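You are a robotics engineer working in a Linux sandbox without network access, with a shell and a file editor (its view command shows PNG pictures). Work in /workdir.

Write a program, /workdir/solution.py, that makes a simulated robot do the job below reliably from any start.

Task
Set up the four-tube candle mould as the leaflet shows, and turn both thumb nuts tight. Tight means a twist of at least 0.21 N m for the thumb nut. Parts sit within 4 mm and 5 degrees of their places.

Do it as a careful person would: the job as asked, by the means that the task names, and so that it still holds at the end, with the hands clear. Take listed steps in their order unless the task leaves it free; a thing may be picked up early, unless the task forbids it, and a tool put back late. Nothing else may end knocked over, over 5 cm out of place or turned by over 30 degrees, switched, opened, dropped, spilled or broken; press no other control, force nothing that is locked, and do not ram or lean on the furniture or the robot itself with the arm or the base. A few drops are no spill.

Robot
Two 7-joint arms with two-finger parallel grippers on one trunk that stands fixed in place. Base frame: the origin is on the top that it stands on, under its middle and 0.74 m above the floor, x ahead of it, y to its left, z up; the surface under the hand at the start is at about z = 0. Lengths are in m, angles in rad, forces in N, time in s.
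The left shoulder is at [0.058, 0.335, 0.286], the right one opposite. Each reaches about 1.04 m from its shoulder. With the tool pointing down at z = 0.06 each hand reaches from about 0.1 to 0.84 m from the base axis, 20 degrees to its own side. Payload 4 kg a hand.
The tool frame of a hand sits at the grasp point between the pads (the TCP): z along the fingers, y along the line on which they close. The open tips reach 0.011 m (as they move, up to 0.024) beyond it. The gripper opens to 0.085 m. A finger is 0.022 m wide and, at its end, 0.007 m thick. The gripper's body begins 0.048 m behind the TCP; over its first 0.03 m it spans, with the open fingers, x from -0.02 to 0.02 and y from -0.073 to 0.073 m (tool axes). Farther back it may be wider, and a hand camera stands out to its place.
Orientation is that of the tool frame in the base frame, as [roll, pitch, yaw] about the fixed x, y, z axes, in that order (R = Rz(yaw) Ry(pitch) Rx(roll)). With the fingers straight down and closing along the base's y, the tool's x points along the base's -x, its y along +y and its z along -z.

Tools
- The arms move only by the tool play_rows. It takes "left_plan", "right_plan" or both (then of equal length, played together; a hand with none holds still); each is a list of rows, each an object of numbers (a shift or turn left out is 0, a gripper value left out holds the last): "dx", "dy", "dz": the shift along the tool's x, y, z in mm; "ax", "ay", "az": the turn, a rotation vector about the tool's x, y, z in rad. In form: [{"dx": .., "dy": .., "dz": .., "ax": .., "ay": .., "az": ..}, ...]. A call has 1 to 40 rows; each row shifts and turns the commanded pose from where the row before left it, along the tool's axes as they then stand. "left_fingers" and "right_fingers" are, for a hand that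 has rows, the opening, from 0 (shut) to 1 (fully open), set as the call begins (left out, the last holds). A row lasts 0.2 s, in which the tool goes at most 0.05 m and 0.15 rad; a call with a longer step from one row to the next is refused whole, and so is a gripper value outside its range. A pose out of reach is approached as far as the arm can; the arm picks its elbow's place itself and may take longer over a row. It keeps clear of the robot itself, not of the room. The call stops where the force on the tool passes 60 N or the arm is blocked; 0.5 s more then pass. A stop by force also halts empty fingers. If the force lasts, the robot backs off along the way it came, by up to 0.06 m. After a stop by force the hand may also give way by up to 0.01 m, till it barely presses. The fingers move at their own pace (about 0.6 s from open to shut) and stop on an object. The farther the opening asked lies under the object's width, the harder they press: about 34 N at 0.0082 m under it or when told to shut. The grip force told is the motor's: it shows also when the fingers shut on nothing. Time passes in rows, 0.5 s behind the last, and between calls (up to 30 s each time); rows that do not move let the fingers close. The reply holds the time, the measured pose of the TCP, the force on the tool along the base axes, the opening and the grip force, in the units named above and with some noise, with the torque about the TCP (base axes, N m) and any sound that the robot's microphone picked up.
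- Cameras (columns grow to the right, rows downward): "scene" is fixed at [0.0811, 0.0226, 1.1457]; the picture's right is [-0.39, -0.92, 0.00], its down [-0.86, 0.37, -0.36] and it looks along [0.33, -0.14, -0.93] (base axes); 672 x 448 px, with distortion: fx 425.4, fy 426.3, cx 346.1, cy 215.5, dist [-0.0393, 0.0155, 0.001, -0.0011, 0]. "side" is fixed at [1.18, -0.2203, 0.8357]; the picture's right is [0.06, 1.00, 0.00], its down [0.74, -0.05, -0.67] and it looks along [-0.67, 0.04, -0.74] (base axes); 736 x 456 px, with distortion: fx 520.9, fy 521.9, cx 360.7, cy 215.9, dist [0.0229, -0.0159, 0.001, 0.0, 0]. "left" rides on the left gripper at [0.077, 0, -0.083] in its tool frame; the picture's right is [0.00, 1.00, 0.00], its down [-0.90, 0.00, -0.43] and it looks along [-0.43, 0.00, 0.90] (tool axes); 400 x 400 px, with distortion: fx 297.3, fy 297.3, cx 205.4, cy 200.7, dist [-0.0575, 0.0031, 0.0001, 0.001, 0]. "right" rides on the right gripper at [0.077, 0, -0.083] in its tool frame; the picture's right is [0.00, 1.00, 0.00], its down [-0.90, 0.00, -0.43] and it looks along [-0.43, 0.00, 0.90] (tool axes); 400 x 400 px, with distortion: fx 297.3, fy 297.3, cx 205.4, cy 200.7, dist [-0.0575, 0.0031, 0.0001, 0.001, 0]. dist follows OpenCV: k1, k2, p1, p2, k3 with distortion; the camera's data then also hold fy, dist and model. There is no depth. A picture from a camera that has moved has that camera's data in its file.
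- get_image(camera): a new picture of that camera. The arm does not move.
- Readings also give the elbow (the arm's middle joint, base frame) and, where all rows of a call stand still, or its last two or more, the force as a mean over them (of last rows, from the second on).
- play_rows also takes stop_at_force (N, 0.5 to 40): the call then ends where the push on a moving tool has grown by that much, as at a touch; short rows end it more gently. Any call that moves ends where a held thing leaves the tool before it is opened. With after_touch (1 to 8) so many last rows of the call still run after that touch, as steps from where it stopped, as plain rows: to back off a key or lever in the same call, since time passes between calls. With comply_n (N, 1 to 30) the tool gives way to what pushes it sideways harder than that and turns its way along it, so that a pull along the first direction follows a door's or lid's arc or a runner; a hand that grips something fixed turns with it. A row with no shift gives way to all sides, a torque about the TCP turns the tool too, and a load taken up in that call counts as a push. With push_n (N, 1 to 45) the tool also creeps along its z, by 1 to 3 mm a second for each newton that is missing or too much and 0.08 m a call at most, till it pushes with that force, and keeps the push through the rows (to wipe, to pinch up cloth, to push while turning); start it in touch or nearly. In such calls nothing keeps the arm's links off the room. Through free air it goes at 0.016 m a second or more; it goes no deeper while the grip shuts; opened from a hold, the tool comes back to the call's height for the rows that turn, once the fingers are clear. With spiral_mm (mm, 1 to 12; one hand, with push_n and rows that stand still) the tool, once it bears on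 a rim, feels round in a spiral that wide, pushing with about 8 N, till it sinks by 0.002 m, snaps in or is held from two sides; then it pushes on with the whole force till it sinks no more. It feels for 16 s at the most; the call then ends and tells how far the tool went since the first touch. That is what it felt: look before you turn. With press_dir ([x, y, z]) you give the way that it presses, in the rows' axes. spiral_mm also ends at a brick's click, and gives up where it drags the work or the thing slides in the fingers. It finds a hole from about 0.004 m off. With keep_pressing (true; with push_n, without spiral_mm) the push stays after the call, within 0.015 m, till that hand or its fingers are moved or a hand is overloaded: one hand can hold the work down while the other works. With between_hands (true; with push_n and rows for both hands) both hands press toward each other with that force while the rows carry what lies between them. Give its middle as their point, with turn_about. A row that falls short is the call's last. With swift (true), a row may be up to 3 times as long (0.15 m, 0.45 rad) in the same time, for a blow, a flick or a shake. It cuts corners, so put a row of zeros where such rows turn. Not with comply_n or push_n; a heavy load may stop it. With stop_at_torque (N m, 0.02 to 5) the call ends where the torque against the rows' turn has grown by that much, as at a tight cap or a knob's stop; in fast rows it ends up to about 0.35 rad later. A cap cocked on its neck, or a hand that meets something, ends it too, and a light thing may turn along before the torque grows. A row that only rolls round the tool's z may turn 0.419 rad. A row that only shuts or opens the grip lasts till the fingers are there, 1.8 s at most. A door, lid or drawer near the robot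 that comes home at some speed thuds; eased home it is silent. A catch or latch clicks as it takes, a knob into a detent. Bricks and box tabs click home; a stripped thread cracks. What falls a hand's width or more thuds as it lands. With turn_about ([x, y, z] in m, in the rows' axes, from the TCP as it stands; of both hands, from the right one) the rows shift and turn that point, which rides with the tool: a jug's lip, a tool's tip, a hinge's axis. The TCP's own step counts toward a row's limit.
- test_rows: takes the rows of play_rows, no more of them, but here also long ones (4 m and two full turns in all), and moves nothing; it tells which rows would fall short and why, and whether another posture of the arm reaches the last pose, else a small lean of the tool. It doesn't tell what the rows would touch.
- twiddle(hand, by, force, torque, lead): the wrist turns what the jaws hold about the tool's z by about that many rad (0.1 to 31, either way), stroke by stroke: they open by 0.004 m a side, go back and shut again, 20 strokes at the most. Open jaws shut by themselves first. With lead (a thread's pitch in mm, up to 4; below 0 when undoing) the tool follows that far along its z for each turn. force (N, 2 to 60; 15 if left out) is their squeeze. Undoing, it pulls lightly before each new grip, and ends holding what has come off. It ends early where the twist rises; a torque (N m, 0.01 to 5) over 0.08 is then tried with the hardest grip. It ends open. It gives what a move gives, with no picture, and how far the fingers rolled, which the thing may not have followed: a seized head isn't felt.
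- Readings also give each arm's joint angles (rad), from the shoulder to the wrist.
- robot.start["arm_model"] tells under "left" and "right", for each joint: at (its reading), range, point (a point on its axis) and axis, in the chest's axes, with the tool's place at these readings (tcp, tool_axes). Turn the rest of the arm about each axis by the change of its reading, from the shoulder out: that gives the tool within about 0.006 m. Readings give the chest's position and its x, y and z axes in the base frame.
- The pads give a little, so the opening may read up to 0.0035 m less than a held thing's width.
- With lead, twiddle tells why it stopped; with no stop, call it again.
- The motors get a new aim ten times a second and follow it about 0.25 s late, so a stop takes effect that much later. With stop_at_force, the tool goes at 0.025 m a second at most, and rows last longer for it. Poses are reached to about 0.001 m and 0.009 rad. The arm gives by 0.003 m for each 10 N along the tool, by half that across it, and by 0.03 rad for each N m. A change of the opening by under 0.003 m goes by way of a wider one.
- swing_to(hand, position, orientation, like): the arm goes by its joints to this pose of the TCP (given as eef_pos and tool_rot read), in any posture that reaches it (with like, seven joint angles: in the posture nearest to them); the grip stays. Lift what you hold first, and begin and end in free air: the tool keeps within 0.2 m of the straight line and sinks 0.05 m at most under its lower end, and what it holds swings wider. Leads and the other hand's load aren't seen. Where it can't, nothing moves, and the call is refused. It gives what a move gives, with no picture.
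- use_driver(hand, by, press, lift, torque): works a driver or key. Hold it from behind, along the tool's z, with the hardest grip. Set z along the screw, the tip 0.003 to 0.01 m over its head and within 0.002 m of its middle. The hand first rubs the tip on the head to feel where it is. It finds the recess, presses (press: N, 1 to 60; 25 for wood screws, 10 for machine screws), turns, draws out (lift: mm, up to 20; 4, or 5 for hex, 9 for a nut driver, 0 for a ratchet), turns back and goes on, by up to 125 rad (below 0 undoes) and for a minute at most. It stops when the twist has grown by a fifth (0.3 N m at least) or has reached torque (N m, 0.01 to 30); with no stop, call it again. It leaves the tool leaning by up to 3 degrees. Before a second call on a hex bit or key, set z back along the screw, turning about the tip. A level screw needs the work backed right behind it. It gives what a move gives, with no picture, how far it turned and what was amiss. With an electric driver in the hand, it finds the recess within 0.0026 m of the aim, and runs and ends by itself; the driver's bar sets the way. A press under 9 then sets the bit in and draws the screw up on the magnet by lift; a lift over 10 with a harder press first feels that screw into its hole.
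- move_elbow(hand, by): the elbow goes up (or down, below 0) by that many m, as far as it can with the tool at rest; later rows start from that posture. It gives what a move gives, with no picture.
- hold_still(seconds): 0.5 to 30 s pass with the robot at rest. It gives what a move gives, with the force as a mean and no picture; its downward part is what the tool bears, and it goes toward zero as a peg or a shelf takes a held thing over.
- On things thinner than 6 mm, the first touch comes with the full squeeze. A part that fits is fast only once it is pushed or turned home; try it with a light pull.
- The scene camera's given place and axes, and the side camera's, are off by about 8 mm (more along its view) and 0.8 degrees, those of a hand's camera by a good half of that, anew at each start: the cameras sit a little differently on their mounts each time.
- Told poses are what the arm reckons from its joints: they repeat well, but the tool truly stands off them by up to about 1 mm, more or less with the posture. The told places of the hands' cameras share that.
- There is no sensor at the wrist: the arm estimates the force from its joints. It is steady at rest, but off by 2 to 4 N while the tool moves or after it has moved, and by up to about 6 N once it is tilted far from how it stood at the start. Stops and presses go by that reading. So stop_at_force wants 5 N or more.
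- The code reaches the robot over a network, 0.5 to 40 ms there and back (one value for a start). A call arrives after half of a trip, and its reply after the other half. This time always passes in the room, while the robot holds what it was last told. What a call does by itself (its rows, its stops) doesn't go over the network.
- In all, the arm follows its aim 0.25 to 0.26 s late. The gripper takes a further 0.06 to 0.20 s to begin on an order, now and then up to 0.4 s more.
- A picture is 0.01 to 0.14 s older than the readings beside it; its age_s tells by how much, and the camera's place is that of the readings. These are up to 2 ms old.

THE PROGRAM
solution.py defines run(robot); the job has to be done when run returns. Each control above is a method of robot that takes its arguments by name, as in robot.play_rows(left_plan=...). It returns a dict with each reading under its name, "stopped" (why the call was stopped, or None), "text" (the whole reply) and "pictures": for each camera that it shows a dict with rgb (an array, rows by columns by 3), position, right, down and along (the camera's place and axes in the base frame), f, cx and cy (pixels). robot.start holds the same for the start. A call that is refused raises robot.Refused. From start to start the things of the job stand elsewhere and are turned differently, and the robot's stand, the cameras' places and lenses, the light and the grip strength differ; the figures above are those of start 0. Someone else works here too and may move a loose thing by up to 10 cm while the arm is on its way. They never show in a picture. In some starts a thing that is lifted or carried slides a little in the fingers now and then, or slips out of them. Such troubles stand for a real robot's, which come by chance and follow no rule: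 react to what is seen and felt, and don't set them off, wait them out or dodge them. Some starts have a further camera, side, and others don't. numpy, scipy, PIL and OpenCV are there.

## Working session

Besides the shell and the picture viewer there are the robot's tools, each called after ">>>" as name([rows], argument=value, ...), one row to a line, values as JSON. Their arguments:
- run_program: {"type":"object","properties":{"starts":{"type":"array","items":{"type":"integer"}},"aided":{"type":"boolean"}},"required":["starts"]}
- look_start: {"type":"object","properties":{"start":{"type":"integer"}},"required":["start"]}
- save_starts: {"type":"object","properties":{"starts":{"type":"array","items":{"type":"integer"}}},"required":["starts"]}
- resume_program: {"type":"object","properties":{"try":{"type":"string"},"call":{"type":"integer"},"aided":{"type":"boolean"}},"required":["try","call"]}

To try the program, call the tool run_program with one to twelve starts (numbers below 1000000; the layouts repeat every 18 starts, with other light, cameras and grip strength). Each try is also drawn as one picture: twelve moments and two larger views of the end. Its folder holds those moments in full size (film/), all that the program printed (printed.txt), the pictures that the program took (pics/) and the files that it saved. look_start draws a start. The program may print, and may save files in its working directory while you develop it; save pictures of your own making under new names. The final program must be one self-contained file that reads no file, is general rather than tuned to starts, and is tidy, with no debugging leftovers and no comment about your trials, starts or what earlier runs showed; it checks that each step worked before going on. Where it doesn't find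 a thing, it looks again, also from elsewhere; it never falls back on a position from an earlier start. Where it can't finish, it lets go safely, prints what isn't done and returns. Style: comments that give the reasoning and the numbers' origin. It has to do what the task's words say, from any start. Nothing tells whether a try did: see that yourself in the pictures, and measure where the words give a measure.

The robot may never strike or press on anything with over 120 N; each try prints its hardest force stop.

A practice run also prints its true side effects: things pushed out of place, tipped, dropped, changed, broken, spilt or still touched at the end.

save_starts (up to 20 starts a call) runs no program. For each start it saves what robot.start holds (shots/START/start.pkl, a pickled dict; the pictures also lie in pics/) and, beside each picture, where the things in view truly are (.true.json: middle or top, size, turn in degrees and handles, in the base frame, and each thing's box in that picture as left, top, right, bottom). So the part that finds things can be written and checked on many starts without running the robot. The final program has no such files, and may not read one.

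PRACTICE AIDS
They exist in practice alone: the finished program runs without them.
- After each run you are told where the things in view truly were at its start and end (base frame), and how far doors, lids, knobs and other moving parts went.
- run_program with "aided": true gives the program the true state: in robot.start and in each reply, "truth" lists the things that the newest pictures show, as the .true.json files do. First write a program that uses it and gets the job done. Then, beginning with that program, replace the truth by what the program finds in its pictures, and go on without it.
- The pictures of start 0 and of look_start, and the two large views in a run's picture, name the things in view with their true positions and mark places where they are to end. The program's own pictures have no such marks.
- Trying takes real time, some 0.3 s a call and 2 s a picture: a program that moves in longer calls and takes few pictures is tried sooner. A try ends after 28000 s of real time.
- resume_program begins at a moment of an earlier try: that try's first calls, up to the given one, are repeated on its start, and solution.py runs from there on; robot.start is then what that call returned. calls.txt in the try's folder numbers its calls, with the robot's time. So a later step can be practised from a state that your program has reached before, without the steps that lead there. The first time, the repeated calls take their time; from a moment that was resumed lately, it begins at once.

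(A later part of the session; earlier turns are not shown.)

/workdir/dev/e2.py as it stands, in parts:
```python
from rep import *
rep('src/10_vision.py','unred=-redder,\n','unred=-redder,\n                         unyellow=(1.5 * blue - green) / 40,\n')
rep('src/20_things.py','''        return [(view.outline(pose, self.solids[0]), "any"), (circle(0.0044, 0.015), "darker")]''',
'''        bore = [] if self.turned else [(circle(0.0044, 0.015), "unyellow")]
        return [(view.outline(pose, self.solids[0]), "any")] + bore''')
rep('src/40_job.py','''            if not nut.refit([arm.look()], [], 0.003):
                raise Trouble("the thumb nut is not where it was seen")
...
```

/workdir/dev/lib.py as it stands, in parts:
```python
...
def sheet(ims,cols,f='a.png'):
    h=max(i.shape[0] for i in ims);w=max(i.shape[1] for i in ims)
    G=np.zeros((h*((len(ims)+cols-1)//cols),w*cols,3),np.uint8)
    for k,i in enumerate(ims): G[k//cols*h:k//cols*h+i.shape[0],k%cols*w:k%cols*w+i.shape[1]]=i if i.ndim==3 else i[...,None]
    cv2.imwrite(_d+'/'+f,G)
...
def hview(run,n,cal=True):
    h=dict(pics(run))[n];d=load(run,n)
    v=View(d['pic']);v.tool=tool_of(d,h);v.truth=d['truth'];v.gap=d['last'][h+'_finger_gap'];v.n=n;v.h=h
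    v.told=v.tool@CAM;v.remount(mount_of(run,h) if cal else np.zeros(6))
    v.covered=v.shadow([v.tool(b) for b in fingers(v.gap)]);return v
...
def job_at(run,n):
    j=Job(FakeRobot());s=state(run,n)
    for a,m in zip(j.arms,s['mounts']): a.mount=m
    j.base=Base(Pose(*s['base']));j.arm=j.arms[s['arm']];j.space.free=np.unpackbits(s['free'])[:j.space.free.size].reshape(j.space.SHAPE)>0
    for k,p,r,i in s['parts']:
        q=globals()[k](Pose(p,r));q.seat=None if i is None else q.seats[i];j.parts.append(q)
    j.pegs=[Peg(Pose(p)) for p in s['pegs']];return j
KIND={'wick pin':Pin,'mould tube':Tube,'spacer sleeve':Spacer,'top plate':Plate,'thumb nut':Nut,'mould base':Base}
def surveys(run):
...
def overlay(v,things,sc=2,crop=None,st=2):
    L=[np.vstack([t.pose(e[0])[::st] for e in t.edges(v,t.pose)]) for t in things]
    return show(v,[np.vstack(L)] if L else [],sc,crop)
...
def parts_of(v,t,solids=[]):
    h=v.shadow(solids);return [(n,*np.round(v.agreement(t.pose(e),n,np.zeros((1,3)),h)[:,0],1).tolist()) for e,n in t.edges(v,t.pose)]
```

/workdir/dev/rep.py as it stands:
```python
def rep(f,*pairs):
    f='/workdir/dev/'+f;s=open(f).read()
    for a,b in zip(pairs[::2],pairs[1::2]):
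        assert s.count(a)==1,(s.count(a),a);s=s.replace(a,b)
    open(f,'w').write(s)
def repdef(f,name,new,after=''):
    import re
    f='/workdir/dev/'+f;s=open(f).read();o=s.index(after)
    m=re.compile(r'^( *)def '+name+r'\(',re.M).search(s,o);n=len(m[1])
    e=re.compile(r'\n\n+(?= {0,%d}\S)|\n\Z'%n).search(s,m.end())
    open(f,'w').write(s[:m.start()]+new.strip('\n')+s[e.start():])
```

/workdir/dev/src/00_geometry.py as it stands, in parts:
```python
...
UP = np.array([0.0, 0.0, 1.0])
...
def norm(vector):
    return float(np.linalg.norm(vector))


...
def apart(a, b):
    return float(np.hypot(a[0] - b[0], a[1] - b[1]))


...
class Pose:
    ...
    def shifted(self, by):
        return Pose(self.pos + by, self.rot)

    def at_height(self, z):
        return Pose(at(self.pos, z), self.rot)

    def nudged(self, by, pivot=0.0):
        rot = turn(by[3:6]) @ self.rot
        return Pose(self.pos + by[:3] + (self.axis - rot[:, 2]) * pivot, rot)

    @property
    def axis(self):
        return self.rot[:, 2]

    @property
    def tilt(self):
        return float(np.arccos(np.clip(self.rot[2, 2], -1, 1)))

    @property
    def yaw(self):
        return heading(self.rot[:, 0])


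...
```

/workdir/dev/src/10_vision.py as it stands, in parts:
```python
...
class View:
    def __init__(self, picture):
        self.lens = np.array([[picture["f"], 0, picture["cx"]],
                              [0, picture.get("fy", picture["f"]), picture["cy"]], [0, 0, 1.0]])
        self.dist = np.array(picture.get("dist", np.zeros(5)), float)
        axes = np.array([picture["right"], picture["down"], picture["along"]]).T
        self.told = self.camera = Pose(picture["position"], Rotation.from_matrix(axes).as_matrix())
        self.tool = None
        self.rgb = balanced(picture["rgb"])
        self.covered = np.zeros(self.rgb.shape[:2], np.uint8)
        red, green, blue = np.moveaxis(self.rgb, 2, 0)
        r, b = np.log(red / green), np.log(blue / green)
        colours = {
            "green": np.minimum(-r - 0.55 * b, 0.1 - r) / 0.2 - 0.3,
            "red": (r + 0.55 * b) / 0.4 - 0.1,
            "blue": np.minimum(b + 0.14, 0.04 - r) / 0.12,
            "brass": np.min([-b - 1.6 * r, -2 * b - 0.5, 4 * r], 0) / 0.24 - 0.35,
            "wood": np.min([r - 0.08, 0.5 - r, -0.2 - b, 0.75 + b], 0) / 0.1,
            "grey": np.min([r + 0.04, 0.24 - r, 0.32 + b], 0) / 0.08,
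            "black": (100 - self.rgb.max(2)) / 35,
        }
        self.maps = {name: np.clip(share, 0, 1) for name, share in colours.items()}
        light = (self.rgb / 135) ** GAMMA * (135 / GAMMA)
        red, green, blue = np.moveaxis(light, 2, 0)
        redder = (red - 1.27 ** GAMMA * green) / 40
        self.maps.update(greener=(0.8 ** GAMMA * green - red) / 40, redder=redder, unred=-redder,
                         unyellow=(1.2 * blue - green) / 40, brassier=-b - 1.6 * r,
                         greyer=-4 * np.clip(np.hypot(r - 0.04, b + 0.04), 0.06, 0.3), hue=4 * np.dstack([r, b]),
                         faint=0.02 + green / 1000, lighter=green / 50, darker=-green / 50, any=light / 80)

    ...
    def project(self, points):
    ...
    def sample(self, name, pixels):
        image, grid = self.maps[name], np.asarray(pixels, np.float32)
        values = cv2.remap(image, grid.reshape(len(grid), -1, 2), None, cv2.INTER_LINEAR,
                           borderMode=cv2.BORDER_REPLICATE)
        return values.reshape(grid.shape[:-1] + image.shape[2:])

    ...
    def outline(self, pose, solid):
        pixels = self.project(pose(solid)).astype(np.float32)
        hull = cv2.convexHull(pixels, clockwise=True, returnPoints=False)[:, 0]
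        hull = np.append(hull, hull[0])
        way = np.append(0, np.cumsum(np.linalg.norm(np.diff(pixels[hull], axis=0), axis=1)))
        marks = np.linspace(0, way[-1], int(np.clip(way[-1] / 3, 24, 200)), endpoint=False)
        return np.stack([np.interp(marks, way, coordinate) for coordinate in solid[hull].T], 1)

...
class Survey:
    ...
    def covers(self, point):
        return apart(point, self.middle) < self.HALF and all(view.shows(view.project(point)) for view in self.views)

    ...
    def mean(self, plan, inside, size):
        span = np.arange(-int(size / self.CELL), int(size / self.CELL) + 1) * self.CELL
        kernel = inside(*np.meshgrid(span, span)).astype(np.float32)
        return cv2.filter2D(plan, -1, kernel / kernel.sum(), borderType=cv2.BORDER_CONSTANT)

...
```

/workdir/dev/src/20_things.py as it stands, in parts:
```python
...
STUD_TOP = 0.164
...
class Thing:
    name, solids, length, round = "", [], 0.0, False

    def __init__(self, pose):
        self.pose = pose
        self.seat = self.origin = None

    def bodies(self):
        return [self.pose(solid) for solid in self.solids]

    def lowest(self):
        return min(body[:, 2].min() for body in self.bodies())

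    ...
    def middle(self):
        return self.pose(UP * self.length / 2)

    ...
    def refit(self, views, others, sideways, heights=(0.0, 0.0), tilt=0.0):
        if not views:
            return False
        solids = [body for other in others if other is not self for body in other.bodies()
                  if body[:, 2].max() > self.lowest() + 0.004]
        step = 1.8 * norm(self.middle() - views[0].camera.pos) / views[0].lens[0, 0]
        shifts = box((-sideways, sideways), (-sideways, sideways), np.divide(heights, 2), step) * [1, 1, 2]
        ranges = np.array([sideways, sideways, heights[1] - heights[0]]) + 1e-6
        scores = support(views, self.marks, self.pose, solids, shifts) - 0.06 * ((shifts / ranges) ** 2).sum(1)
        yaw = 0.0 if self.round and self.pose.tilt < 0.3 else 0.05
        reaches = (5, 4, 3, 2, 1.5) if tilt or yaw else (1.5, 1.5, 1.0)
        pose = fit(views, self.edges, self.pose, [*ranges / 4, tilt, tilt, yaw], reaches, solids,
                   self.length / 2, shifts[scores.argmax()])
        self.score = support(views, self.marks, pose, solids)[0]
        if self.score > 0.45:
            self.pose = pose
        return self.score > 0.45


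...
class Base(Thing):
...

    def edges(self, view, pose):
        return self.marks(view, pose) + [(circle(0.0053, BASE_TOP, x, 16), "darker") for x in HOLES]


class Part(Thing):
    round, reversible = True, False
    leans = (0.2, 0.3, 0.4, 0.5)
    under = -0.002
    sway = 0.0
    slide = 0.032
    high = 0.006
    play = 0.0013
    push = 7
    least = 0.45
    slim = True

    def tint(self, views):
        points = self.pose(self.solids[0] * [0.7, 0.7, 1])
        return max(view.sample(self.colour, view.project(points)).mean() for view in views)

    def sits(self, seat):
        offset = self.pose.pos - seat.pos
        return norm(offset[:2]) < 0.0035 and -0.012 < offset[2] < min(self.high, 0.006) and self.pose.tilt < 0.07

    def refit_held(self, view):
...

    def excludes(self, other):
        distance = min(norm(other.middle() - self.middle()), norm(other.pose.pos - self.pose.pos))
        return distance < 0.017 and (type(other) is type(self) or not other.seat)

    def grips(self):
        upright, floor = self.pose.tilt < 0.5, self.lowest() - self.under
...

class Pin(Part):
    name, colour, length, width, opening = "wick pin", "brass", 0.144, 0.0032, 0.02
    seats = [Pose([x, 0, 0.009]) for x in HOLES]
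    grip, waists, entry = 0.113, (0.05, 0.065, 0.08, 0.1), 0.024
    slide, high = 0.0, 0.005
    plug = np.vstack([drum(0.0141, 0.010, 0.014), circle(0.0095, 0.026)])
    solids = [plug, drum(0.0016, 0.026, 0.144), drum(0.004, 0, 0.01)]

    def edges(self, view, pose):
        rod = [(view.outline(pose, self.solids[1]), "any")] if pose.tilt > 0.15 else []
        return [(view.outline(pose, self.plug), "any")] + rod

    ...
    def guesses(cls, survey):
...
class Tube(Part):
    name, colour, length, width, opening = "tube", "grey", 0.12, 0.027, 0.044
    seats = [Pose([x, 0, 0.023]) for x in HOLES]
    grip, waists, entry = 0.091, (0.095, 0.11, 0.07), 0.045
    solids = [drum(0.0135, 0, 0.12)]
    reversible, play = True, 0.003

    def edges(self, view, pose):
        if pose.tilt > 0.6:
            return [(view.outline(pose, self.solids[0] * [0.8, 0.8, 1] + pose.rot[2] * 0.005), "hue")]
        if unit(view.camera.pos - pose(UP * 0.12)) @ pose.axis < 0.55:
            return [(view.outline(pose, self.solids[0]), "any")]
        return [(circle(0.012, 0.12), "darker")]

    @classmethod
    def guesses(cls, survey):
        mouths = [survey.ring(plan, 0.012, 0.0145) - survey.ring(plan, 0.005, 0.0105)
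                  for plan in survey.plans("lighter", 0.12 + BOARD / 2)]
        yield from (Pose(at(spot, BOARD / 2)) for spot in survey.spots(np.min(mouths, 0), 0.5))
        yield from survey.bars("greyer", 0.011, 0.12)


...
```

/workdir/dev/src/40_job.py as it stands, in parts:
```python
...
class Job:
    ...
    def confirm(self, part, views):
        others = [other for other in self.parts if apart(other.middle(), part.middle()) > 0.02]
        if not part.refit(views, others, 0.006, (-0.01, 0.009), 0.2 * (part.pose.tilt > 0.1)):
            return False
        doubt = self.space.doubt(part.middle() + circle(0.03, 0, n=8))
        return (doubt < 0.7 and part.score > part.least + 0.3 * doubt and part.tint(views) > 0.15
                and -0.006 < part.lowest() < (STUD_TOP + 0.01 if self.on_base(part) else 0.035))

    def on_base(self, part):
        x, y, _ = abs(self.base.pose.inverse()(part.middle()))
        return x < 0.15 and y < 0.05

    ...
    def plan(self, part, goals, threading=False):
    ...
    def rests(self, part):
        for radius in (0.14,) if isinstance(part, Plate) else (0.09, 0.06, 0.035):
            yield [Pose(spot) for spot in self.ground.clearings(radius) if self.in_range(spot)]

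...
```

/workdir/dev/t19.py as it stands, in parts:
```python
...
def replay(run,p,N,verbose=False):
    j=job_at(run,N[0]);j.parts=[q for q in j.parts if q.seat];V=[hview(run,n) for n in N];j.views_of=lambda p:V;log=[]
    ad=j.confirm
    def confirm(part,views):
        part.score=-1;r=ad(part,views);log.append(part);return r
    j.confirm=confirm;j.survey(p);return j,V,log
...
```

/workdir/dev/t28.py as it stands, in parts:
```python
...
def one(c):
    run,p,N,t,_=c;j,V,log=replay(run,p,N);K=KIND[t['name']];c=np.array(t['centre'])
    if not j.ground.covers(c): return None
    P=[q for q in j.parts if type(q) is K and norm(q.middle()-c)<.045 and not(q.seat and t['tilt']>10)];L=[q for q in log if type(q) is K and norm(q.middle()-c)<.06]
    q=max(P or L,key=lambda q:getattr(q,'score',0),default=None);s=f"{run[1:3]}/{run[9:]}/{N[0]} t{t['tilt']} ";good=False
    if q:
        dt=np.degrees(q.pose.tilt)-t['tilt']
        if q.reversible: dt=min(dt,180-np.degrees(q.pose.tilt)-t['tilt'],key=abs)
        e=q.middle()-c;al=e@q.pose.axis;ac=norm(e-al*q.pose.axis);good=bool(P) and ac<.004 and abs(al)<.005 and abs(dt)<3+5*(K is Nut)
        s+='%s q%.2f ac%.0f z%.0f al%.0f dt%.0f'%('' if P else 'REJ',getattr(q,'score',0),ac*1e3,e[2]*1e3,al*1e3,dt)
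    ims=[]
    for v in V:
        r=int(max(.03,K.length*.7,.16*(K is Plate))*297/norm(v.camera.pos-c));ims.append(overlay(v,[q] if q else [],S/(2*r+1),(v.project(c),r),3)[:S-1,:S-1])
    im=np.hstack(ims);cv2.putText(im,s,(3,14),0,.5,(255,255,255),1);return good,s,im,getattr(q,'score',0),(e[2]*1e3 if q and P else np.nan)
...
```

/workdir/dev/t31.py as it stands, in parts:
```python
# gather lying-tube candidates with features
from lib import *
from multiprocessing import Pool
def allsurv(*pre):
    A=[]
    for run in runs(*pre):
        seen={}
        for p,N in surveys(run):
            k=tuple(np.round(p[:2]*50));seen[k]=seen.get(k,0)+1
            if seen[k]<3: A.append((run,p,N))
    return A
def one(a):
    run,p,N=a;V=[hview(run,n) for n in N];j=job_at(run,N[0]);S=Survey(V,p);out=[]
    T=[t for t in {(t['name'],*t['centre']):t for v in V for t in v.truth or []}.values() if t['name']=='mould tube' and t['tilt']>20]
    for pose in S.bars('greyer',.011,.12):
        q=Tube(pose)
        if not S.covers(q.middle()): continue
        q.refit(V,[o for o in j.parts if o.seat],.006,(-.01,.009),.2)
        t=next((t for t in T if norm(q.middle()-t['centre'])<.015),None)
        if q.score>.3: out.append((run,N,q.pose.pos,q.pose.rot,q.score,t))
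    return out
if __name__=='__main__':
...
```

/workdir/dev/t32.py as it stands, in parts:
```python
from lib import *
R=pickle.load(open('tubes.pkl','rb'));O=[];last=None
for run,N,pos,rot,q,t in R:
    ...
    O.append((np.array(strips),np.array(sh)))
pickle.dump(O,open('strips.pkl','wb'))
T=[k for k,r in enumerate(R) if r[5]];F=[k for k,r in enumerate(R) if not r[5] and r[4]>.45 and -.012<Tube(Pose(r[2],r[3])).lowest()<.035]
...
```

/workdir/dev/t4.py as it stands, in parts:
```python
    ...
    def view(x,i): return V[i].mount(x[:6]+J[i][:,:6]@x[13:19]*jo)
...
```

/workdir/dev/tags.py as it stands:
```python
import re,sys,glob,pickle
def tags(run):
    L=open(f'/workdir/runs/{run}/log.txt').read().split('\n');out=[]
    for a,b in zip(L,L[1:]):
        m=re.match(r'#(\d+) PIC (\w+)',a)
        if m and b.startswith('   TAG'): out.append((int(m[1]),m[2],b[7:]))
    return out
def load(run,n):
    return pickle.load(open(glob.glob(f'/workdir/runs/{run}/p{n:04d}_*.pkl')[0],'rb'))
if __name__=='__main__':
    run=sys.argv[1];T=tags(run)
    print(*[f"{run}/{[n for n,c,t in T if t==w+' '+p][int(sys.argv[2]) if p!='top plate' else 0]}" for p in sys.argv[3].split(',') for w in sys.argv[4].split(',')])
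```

View /workdir/dev/a.png

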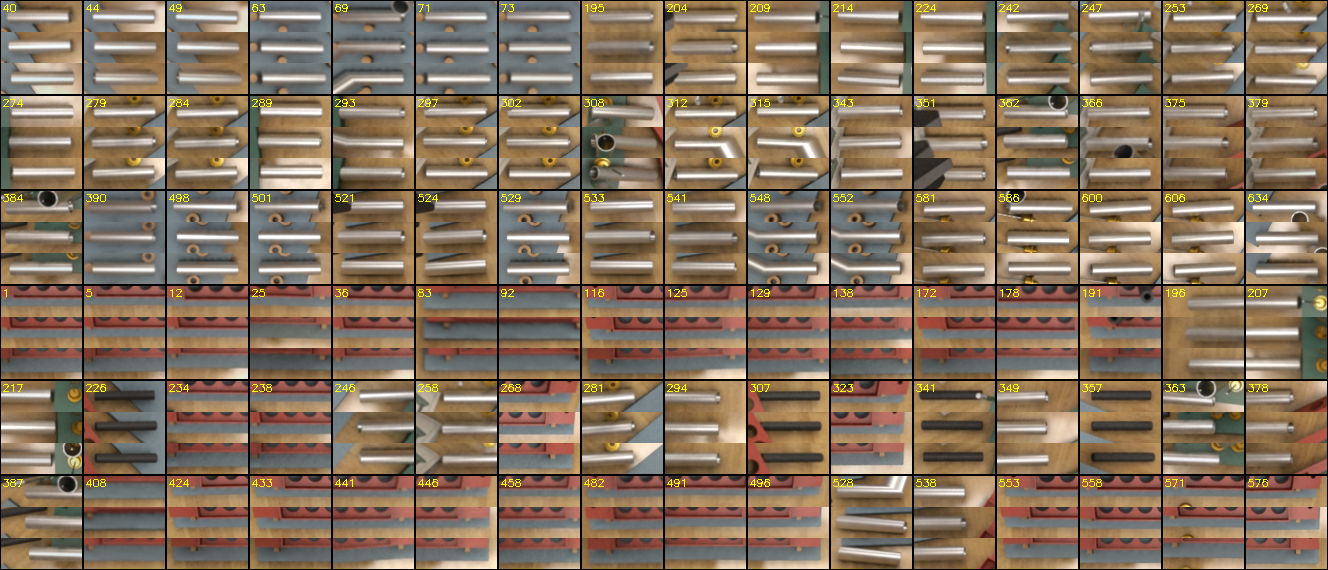

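```bash
cd /workdir/dev && cat > t33.py <<'EOF'
from lib import *
R=pickle.load(open('tubes.pkl','rb'));O=pickle.load(open('strips.pkl','rb'))
T=[k for k,r in enumerate(R) if r[5]];F=[k for k,r in enumerate(R) if not r[5] and r[4]>.45 and -.012<Tube(Pose(r[2],r[3])).lowest()<.035]
def feat(k):
    s,sh=O[k];red,g,bl=np.moveaxis(s,-1,0);r,b=np.log(red/g),np.log(bl/g)
    m=np.clip(np.min([(r+.06)/.06,(.24-r)/.08,(.32+b)/.08,(g-85)/30],0),0,1)
    c=m[:,12:19,12:69].max(1)
    a=np.median(c,0);e=np.median(m[:,12:19].mean(1),0)
    return a.mean(),min(a[:10].mean(),a[-10:].mean()),max(e[2:8].mean(),e[-8:-2].mean())
A=np.array([feat(k) for k in T]);B=np.array([feat(k) for k in F])
print(np.percentile(A,[0,3,10,50,100],axis=0).T);print(np.percentile(B,[50,70,80,90,100],axis=0).T)
bad=[k for k,f in zip(F,B) if f[0]>.85]
def dup(k): return any(R[t][:2]==R[k][:2] and norm(R[t][5]['centre']-Tube(Pose(*R[k][2:4])).middle())<.06 for t in T)
print([(k,dup(k),round(R[k][4],2)) for k in bad])
def im(k):
    i=np.clip(np.vstack(O[k][0]),0,255).astype(np.uint8)[...,::-1].copy();cv2.putText(i,'%d'%k,(1,10),0,.35,(0,255,255));return cv2.copyMakeBorder(i,1,1,1,1,0)
sheet([im(k) for k in bad+[k for k,f in zip(T,A) if f[0]<.85]],16)
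EOF
python3 t33.py
```

```text
[[0.9  0.99 1.   1.   1.  ]
 [0.5  0.97 1.   1.   1.  ]
 [0.   0.01 0.02 0.23 1.  ]]
[[0.74 0.83 0.88 0.92 1.  ]
 [0.25 0.74 0.81 0.87 1.  ]
 [0.21 0.36 0.94 1.   1.  ]]
[(2, False, np.float64(0.47)), (3, False, np.float64(0.59)), (5, False, np.float64(0.52)), (6, False, np.float64(0.55)), (7, False, np.float64(0.49)), (12, False, np.float64(0.47)), (16, False, np.float64(0.46)), (17, False, np.float64(0.55)), (19, False, np.float64(0.72)), (36, False, np.float64(0.55)), (37, False, np.float64(0.48)), (39, False, np.float64(0.48)), (126, False, np.float64(0.63)), (170, False, np.float64(0.56)), (177, False, np.float64(0.7)), (178, False, np.float64(0.74)), (181, False, np.float64(0.72)), (182, False, np.float64(0.68)), (211, True, np.float64(0.62)), (251, True, np.float64(0.53)), (254, True, np.float64(0.53)), (258, True, np.float64(0.52)), (267, False, np.float64(0.51)), (268, False, np.float64(0.52)), (271, True, np.float64(0.49)), (276, True, np.float64(0.48)), (281, True, np.float64(0.47)), (282, True, np.float64(0.48)), (286, True, np.float64(0.46)), (313, True, np.float64(0.46)), (319, False, np.float64(0.73)), (323, False, np.float64(0.77)), (324, False, np.float64(0.51)), (326, False, np.float64(0.59)), (355, True, np.float64(0.58)), (358, False, np.float64(0.51)), (359, False, np.float64(0.51)), (381, True, np.float64(0.58)), (435, False, np.float64(0.58)), (485, False, np.float64(0.53)), (491, False, np.float64(0.6)), (495, False, np.float64(0.54)), (528, False, np.float64(0.79)), (554, False, np.float64(0.48)), (555, False, np.float64(0.7)), (571, False, np.float64(0.48)), (573, False, np.float64(0.52)), (575, False, np.float64(0.51)), (576, False, np.float64(0.51)), (577, False, np.float64(0.49)), (589, False, np.float64(0.56)),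 (594, False, np.float64(0.61)), (610, False, np.float64(0.52)), (611, False, np.float64(0.51)), (650, True, np.float64(0.56)), (658, True, np.float64(0.49)), (660, True, np.float64(0.55))]
```

View /workdir/dev/a.png

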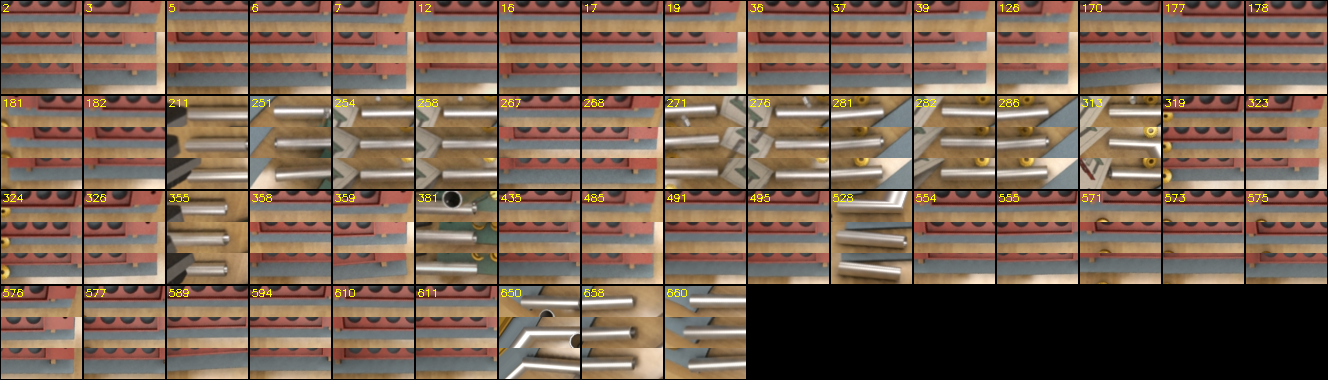

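```bash
cd /workdir/dev && sed -i 's/c=m\[:,12:19,12:69\].max(1)/c=m[:,15,12:69]/; s/^print(\[(k,dup(k),round(R\[k\]\[4\],2))/print([(k,int(dup(k)),round(float(R[k][4]),2),round(float(feat(k)[0]),2))/; s/f\[0\]>.85/f[0]>.75/' t33.py && python3 t33.py
```

```text
[[0.28 0.63 0.96 1.   1.  ]
 [0.08 0.23 0.88 1.   1.  ]
 [0.   0.01 0.02 0.23 1.  ]]
[[0.01 0.14 0.64 0.78 1.  ]
 [0.   0.   0.   0.06 1.  ]
 [0.21 0.36 0.94 1.   1.  ]]
[(196, 1, 0.53, 0.79), (199, 1, 0.53, 0.8), (206, 1, 0.51, 0.77), (211, 1, 0.62, 0.85), (244, 1, 0.54, 0.81), (246, 1, 0.53, 0.8), (248, 1, 0.59, 0.82), (251, 1, 0.53, 0.81), (254, 1, 0.53, 0.97), (258, 1, 0.52, 0.96), (271, 1, 0.49, 0.96), (272, 1, 0.47, 0.78), (276, 1, 0.48, 0.94), (281, 1, 0.47, 0.79), (282, 1, 0.48, 0.86), (286, 1, 0.46, 0.77), (294, 1, 0.55, 0.77), (296, 1, 0.53, 0.75), (313, 1, 0.46, 0.88), (355, 1, 0.58, 0.84), (381, 1, 0.58, 0.78), (387, 1, 0.48, 0.75), (528, 0, 0.79, 1.0), (531, 1, 0.51, 0.76), (532, 1, 0.53, 0.81), (539, 1, 0.5, 0.75), (583, 1, 0.49, 0.81), (650, 1, 0.56, 0.83), (658, 1, 0.49, 0.79), (660, 1, 0.55, 0.81)]
```

```bash
cd /workdir/dev && python3 - <<'EOF'
from rep import *
rep('src/10_vision.py','''"grey": np.min([r + 0.04, 0.24 - r, 0.32 + b], 0) / 0.08,''','''"grey": np.min([r + 0.06, 0.24 - r, 0.32 + b, (green - 85) / 400], 0) / 0.07,''',
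'''        self.maps.update(greener''','''        broad = cv2.medianBlur(self.rgb.clip(0, 255).astype(np.uint8), 9)
        self.maps["thinner"] = np.linalg.norm(self.rgb - broad, axis=2) / 50
        self.maps.update(greener''')
repdef('src/20_things.py','tint','''
    def tint(self, views):
        points = self.pose(self.solids[0] * [0.7, 0.7, 1])
        return min(1.0, 5 * max(view.sample(self.colour, view.project(points)).mean() for view in views))

    def spine(self):
        return self.pose(UP * np.linspace(0.008, self.length - 0.004, 20)[:, None])
''')
repdef('src/20_things.py','excludes','''
    def excludes(self, other):
        near = np.linalg.norm(self.spine()[:, None] - other.spine(), axis=2) < 0.015
        return (near[:2, :2].any() or near.any(1).mean() > 0.4) and (type(other) is type(self) or not other.seat)
''')
rep('src/20_things.py','''    reversible, play = True, 0.003
''','''    reversible, play = True, 0.003

    def tint(self, views):
        if self.pose.tilt < 0.6:
            return super().tint(views)
        return np.median([view.sample(self.colour, view.project(self.spine())) for view in views], 0).mean()
''','''        rod = [(view.outline(pose, self.solids[1]), "any")] if pose.tilt > 0.15 else []
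''','''        far = norm(view.camera.pos - pose.pos) > 0.22
        rod = [(view.outline(pose, self.solids[1]), "thinner" if far else "any")] if pose.tilt > 0.15 else []
''')
rep('src/40_job.py','''        return (doubt < 0.7 and part.score > part.least + 0.3 * doubt and part.tint(views) > 0.15
                and -0.006 < part.lowest() < (STUD_TOP + 0.01 if self.on_base(part) else 0.035))''','''        part.score *= part.tint(views)
        sunk = max(0.0, -part.lowest())
        part.pose = part.pose.shifted(UP * sunk)
        return (doubt < 0.7 and part.score > part.least + 0.3 * doubt and sunk < 0.006 + 0.006 * (part.pose.tilt > 0.5)
                and part.lowest() < (STUD_TOP + 0.01 if self.on_base(part) else 0.035))''')
EOF
export OMP_NUM_THREADS=1; python3 t28.py pin 3; cp a.png b.png; python3 t28.py tube 1
```

```text
4 of 7 z [-0.06  0.3   2.2 ] q [0.48 0.48 0.54 0.64]
20/208/163 t87 REJ q0.39 ac7 z-7 al0 dt8; 20/210/268 t96 REJ q0.45 ac3 z-2 al0 dt5; 20/210/333 t96 REJ q0.42 ac4 z-4 al0 dt8
14 of 20 z [-3.22 -0.33  2.37] q [0.58 0.65 0.7  0.72 0.72 0.73 0.75 0.76 0.77 0.8 ]
17/198/223 t90  q0.75 ac2 z-1 al0 dt-4; 19/201/367 t95 REJ q0.35 ac3 z3 al-1 dt4; 20/202/213 t90  q0.82 ac4 z4 al-0 dt3; 20/202/349 t67  q0.72 ac3 z-2 al0 dt3; 20/203/357 t90  q0.74 ac6 z-6 al1 dt1; 20/210/247 t90  q0.85 ac4 z2 al0 dt1
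```

View /workdir/dev/b.png

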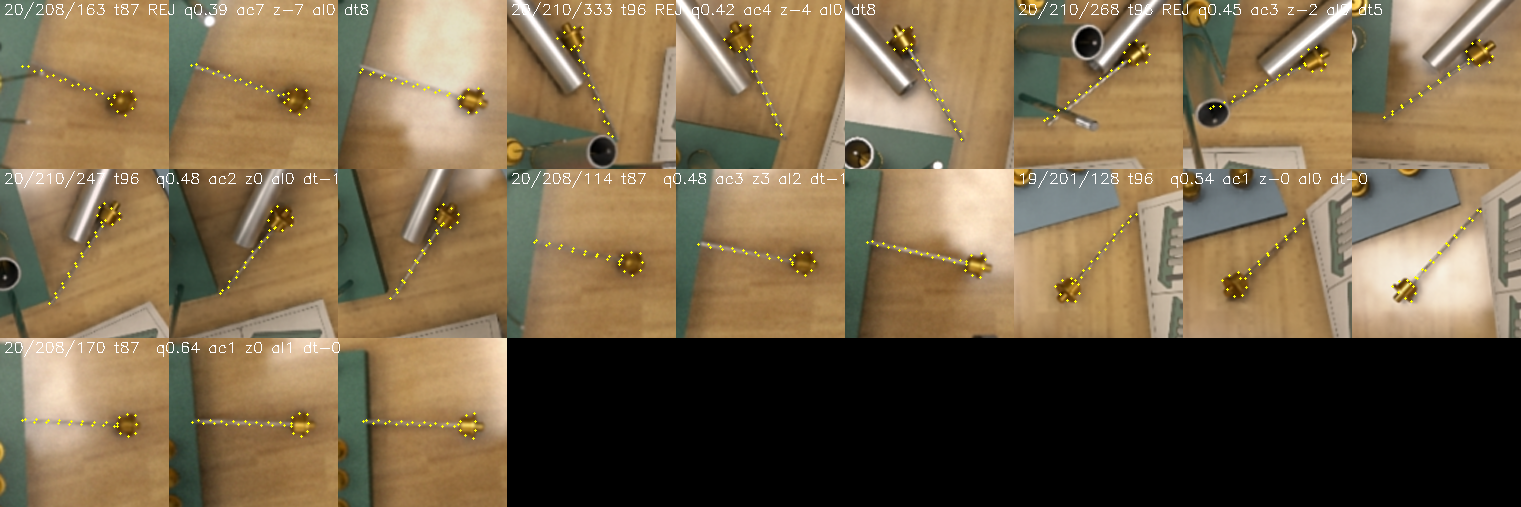

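```bash
cd /workdir/dev && cat > t34.py <<'EOF'
from lib import *
C=[c for c in pickle.load(open('cases.pkl','rb')) if 'pin' in c[3]['name'] and c[3]['tilt']>20];ims=[]
import lib
for run,p,N,t,_ in C:
    V=[hview(run,n) for n in N];S=Survey(V,p)
    q=min((Pin(g) for g in Pin.guesses(S)),key=lambda q:norm(q.middle()-t['centre']))
    f=lib.fit;L=[]
    lib.fit=lambda *a:L.append(f(*a)) or L[-1]
    q.refit(V,[],.006,(-.01,.009),.2);lib.fit=f;q.pose=L[-1]
    print(run[9:],N[0],'q %.2f'%q.score,np.round((q.middle()-t['centre'])*1e3),round(np.degrees(q.pose.tilt)-t['tilt']),[[round(a/max(b,1),2) for n,a,b in parts_of(v,q)] for v in V])
    ims+=[overlay(v,[q],5,(v.project(q.pose(UP*.02)),20),1) for v in V]
sheet(ims[:18],6)
EOF
python3 t34.py
```

```text
201 128 q 0.54 [-1. -0. -2.] 0 [[0.65, 0.71], [0.52, 0.41], [0.73, 0.73]]
208 114 q 0.48 [-2.  1.  3.] -1 [[0.56, 0.24], [0.65, 0.79], [0.55, 0.88]]
208 163 q 0.39 [-1. -0. -2.] -2 [[0.6, 0.17], [0.54, 0.54], [0.74, 0.36]]
208 170 q 0.64 [-1.  0. -1.] 0 [[0.8, 0.51], [0.49, 0.84], [0.6, 0.72]]
210 247 q 0.48 [-0.  2. -0.] -1 [[0.57, 0.34], [0.48, 0.53], [0.49, 0.79]]
210 268 q 0.36 [-1.  2.  0.] -3 [[0.5, 0.34], [0.31, 0.27], [0.66, 0.62]]
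210 333 q 0.39 [-1. -1. -5.] -2 [[0.38, 0.47], [0.48, 0.26], [0.37, 0.7]]
```

View /workdir/dev/a.png

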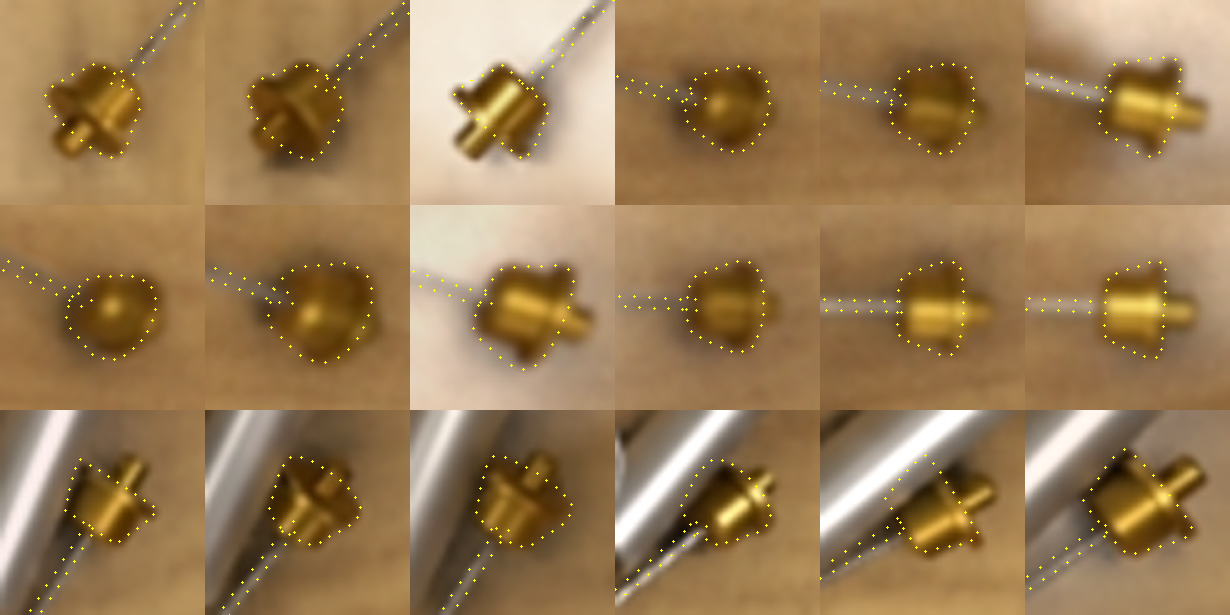

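```bash
cd /workdir/dev && cat > t35.py <<'EOF'
from lib import *
from t31 import allsurv
from multiprocessing import Pool
VAR=[('any',1),('brassier',1),('brassier',2.5),('yellower',2.5)]
def one(a):
    run,p,N=a;V=[hview(run,n) for n in N];j=job_at(run,N[0]);S=Survey(V,p);out=[]
    T=[t for t in {(t['name'],*t['centre']):t for v in V for t in v.truth or []}.values()]
    for v in V: v.th=v.maps['thinner'];v.maps['yellower']=-v.maps['hue'][...,1]/3
    for pose in Pin.guesses(S):
        if pose.tilt<.1 or not S.covers(Pin(pose).middle()): continue
        sc=[]
        for name,g in VAR:
            q=Pin(pose);q.edges=lambda v,p:[(v.outline(p,Pin.plug),name),(v.outline(p,Pin.solids[1]),'thinner')]
            for v in V: v.maps['thinner']=v.th*g
            q.refit(V,[o for o in j.parts if o.seat and apart(o.middle(),q.middle())>.02],.006,(-.01,.009),.2);sc.append(q.score)
        t=next((t for t in T if t['name']=='wick pin' and t['tilt']>5 and norm(q.middle()-t['centre'])<.02),None)
        out.append((run[1:3]+'/'+run[9:]+'/%d'%N[0],t is not None,sc,round(np.degrees(pose.tilt)),min(T,key=lambda t:apart(t['centre'],pose(UP*.016)))['name']))
    return out
if __name__=='__main__':
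    A=allsurv('019_start20[15]','020_start20[0238]','020_start21')
    A+=[c[:3] for c in pickle.load(open('cases.pkl','rb')) if 'pin' in c[3]['name'] and c[3]['tilt']>20 and not any(a[0]==c[0] and a[2]==c[2] for a in A)]
    R=sum(Pool(2).map(one,A),[])
    print(np.array([r[2] for r in R if r[1]]).T);F=[r for r in R if not r[1]];print(len(F),np.percentile([r[2] for r in F],[50,90,97,100],axis=0).T)
    print([(r[0],round(float(r[2][2]),2),*r[3:]) for r in sorted(F,key=lambda r:-r[2][2])[:8]])
EOF
export OMP_NUM_THREADS=1; time python3 t35.py
```

```text
multiprocessing.pool.RemoteTraceback: 
"""
Traceback (most recent call last):
  File "/workdir/dev/t35.py", line 17, in one
    out.append((run[1:3]+'/'+run[9:]+'/%d'%N[0],t is not None,sc,round(np.degrees(pose.tilt)),min(T,key=lambda t:apart(t['centre'],pose(UP*.016)))['name']))
                                                                                              ~~~^^^^^^^^^^^^^^^^^^^^^^^^^^^^^^^^^^^^^^^^^^^^^^^^^
ValueError: min() iterable argument is empty
"""

The above exception was the direct cause of the following exception:

Traceback (most recent call last):
  File "/workdir/dev/t35.py", line 22, in <module>
    R=sum(Pool(2).map(one,A),[])
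          ~~~~~~~~~~~^^^^^^^
ValueError: min() iterable argument is empty

real	0m31.279s
user	0m52.194s
sys	0m3.062s
```

```bash
cd /workdir/dev && sed -i "s/pose(UP\*.016)))\['name'\]/pose(UP*.016)),default={'name':''})['name']/" t35.py; export OMP_NUM_THREADS=1; python3 t35.py 2>&1 | tail -20
```

```text
[[0.54 0.48 0.41 0.64 0.56 0.56 0.57 0.39 0.58 0.48 0.44 0.43 0.38 0.5 ]
 [0.57 0.47 0.38 0.56 0.53 0.52 0.54 0.39 0.5  0.49 0.37 0.55 0.45 0.53]
 [0.59 0.54 0.44 0.6  0.58 0.56 0.57 0.46 0.56 0.51 0.4  0.58 0.49 0.55]
 [0.63 0.59 0.51 0.69 0.65 0.62 0.62 0.52 0.64 0.55 0.43 0.52 0.51 0.57]]
62 [[0.1  0.32 0.46 0.64]
 [0.08 0.26 0.42 0.64]
 [0.11 0.27 0.5  0.66]
 [0.13 0.43 0.64 0.66]]
[('20/200/289', 0.66, 97, 'wick pin'), ('20/200/289', 0.66, 89, 'wick pin'), ('20/202/349', 0.47, 106, 'wick pin'), ('19/201/451', 0.44, 26, ''), ('20/200/318', 0.35, 85, 'thumb nut'), ('20/203/135', 0.29, 38, 'thumb nut'), ('20/210/226', 0.27, 77, 'thumb nut'), ('20/210/268', 0.26, 100, 'thumb nut')]
```

```bash
cd /workdir/dev && python3 - <<'EOF'
from rep import *
rep('src/10_vision.py','axis=2) / 50','axis=2) / 20')
repdef('src/20_things.py','edges','''
    def edges(self, view, pose):
        if pose.tilt < 0.15:
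            return [(view.outline(pose, self.plug), "any")]
        names = ("brassier", "thinner") if norm(view.camera.pos - pose.pos) > 0.22 else ("any", "any")
        return [(view.outline(pose, solid), name) for solid, name in zip(self.solids, names)]
''','class Pin')
EOF
cat > t36.py <<'EOF'
from lib import *
ims=[]
for a in sys.argv[1:]:
    r,s,n=a.split('/');run=f'0{r}_start{s}';p,N=next(x for x in surveys(run) if x[1][0]==int(n));V=[hview(run,n) for n in N];S=Survey(V,p)
    for g in Pin.guesses(S):
        q=Pin(g)
        if g.tilt<.1: continue
        q.refit(V,[],.006,(-.01,.009),.2)
        if q.score>.33:
            print(a,round(q.score,2),q.middle()*1e3,round(q.lowest()*1e3),q.tint(V),[(t['name'],t['centre'],t['tilt']) for t in V[0].truth if apart(t['centre'],q.middle())<.09])
            ims+=[overlay(v,[q],1.7,(v.project(q.middle()),65),4) for v in V]
sheet(ims,6)
EOF
python3 t36.py 20/200/289 20/202/349 19/201/451 20/200/318
```

```text
20/200/289 0.35 [472.1  -50.48  23.29] 8 1.0 [('mould base', [0.447, 0.003, 0.082], 0), ('wick pin', [0.433, -0.011, 0.081], 0), ('mould tube', [0.405, -0.037, 0.083], 0), ('wick pin', [0.405, -0.037, 0.081], 0), ('mould tube', [0.506, -0.088, 0.014], 90)]
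```

View /workdir/dev/a.png

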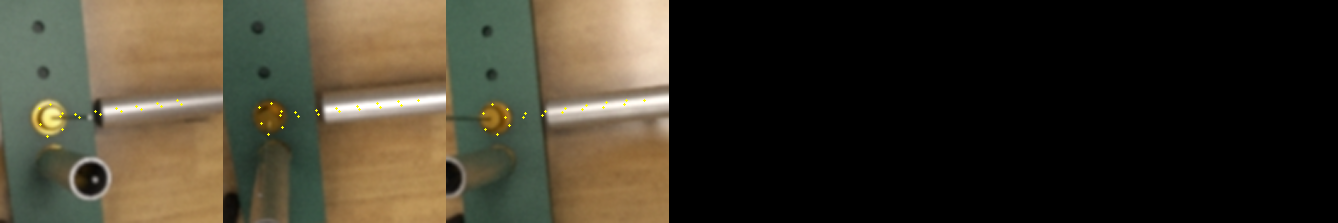

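```bash
cd /workdir/dev && python3 - <<'EOF'
from rep import *
rep('src/20_things.py','''    name, solids, length, round = "", [], 0.0, False
''','''    name, solids, length, round = "", [], 0.0, False
    least = 0.45
''','''    push = 7
    least = 0.45
''','''    push = 7
''','''        if self.score > 0.45:
            self.pose = pose
        return self.score > 0.45
''','''        seen = self.score > min(self.least, Thing.least)
        if seen:
            self.pose = pose
        return seen
''','''    def edges(self, view, pose):
        if pose.tilt < 0.15:
''','''    @property
    def least(self):
        return Thing.least if self.pose.tilt < 0.15 else 0.35

    def edges(self, view, pose):
        if pose.tilt < 0.15:
''')
EOF
cat > t37.py <<'EOF'
# plan the restaging of all fallen things
from lib import *
from t19 import replay
from multiprocessing import Pool
C=[c for c in pickle.load(open('cases.pkl','rb')) if sys.argv[1] in c[3]['name'] and c[3]['tilt']>20 and c[4]<=int((sys.argv+[1])[2]) and not(c[3]['tilt']>175 and c[3]['centre'][2]>.05)]
def one(c):
    run,p,N,t,_=c;j,V,log=replay(run,p,N);K=KIND[t['name']];s=f"{run[1:3]}/{run[9:]}/{N[0]} "
    if not j.ground.covers(np.array(t['centre'])): return ''
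    q=next((q for q in j.parts if type(q) is K and norm(q.middle()-t['centre'])<.02),None)
    if not q: return s+'MISS; '
    for k,goals in enumerate(j.rests(q)):
        pl=j.plan(q,goals)
        if pl: break
    return s+(f'r{k} n{len(goals)} {pl[0].name[0]} pick {np.pi-(pl[1]@pl[2]).tilt:.1f} put {np.pi-(pl[3]@pl[2]).tilt:.1f} h{pl[2].pos[2]*1e3:.0f}; ' if pl else f'NOPLAN n{len(goals)}; ')
if __name__=='__main__': print(''.join(Pool(2).map(one,C)))
EOF
export OMP_NUM_THREADS=1; python3 t37.py pin 3;  python3 t37.py tube; python3 t37.py spacer
```

```text
19/201/128 r1 n6 r pick 0.2 put 1.4 h52; 20/208/114 r0 n1 r pick 0.3 put 1.3 h54; 20/208/163 r0 n1 l pick 0.3 put 1.5 h66; 20/208/170 r0 n2 r pick 0.0 put 1.6 h65; 20/210/247 NOPLAN n7; 20/210/268 NOPLAN n6; 20/210/333 NOPLAN n8; 
17/198/223 r0 n2 r pick 0.5 put 1.2 h115; 18/208/171 r0 n2 r pick 0.5 put 1.1 h102; 19/201/367 MISS; 19/205/223 r0 n2 r pick 0.5 put 1.1 h117; 20/200/233 r0 n3 r pick 0.0 put 1.6 h95; 20/200/289 r0 n1 r pick 0.5 put 1.1 h102; 20/202/143 r0 n2 r pick 0.3 put 1.3 h99; 20/202/213 r0 n2 r pick 0.4 put 1.4 h113; 20/202/255 r0 n2 l pick 0.2 put 1.3 h99; 20/202/276 r1 n3 r pick 0.2 put 1.3 h113; 20/202/328 r0 n1 l pick 0.9 put 1.1 h101; 20/202/349 r1 n2 l pick 0.8 put 1.1 h77; 20/203/303 r1 n2 l pick 0.4 put 1.1 h102; 20/203/357 r1 n2 r pick 0.4 put 1.3 h99; 20/205/228 r0 n1 r pick 0.5 put 1.1 h77; 20/209/134 r0 n1 r pick 0.5 put 1.1 h117; 20/209/250 r0 n2 r pick 0.2 put 1.3 h99; 20/210/247 r1 n4 r pick 0.0 put 1.6 h95; 20/211/297 r2 n9 r pick 0.0 put 1.5 h96; 20/211/364 r1 n5 l pick 0.0 put 1.5 h96; 
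19/205/431 r0 n1 r pick 0.4 put 1.3 h95; 20/200/312 r1 n4 r pick 0.3 put 1.2 h98; 20/200/312 NOPLAN n7; 20/202/234 r1 n4 r pick 0.4 put 1.2 h113; 20/202/297 r0 n1 l pick 0.2 put 1.3 h74; 20/202/349 r1 n2 r pick 0.3 put 1.6 h107; 20/203/280 r1 n3 r pick 0.5 put 1.1 h98; 20/203/336 r1 n2 r pick 0.5 put 1.1 h114; 20/209/228 MISS; 20/209/346 r1 n2 r pick 0.4 put 1.3 h74; 20/211/276 r1 n4 r pick 0.2 put 1.3 h111; 
```

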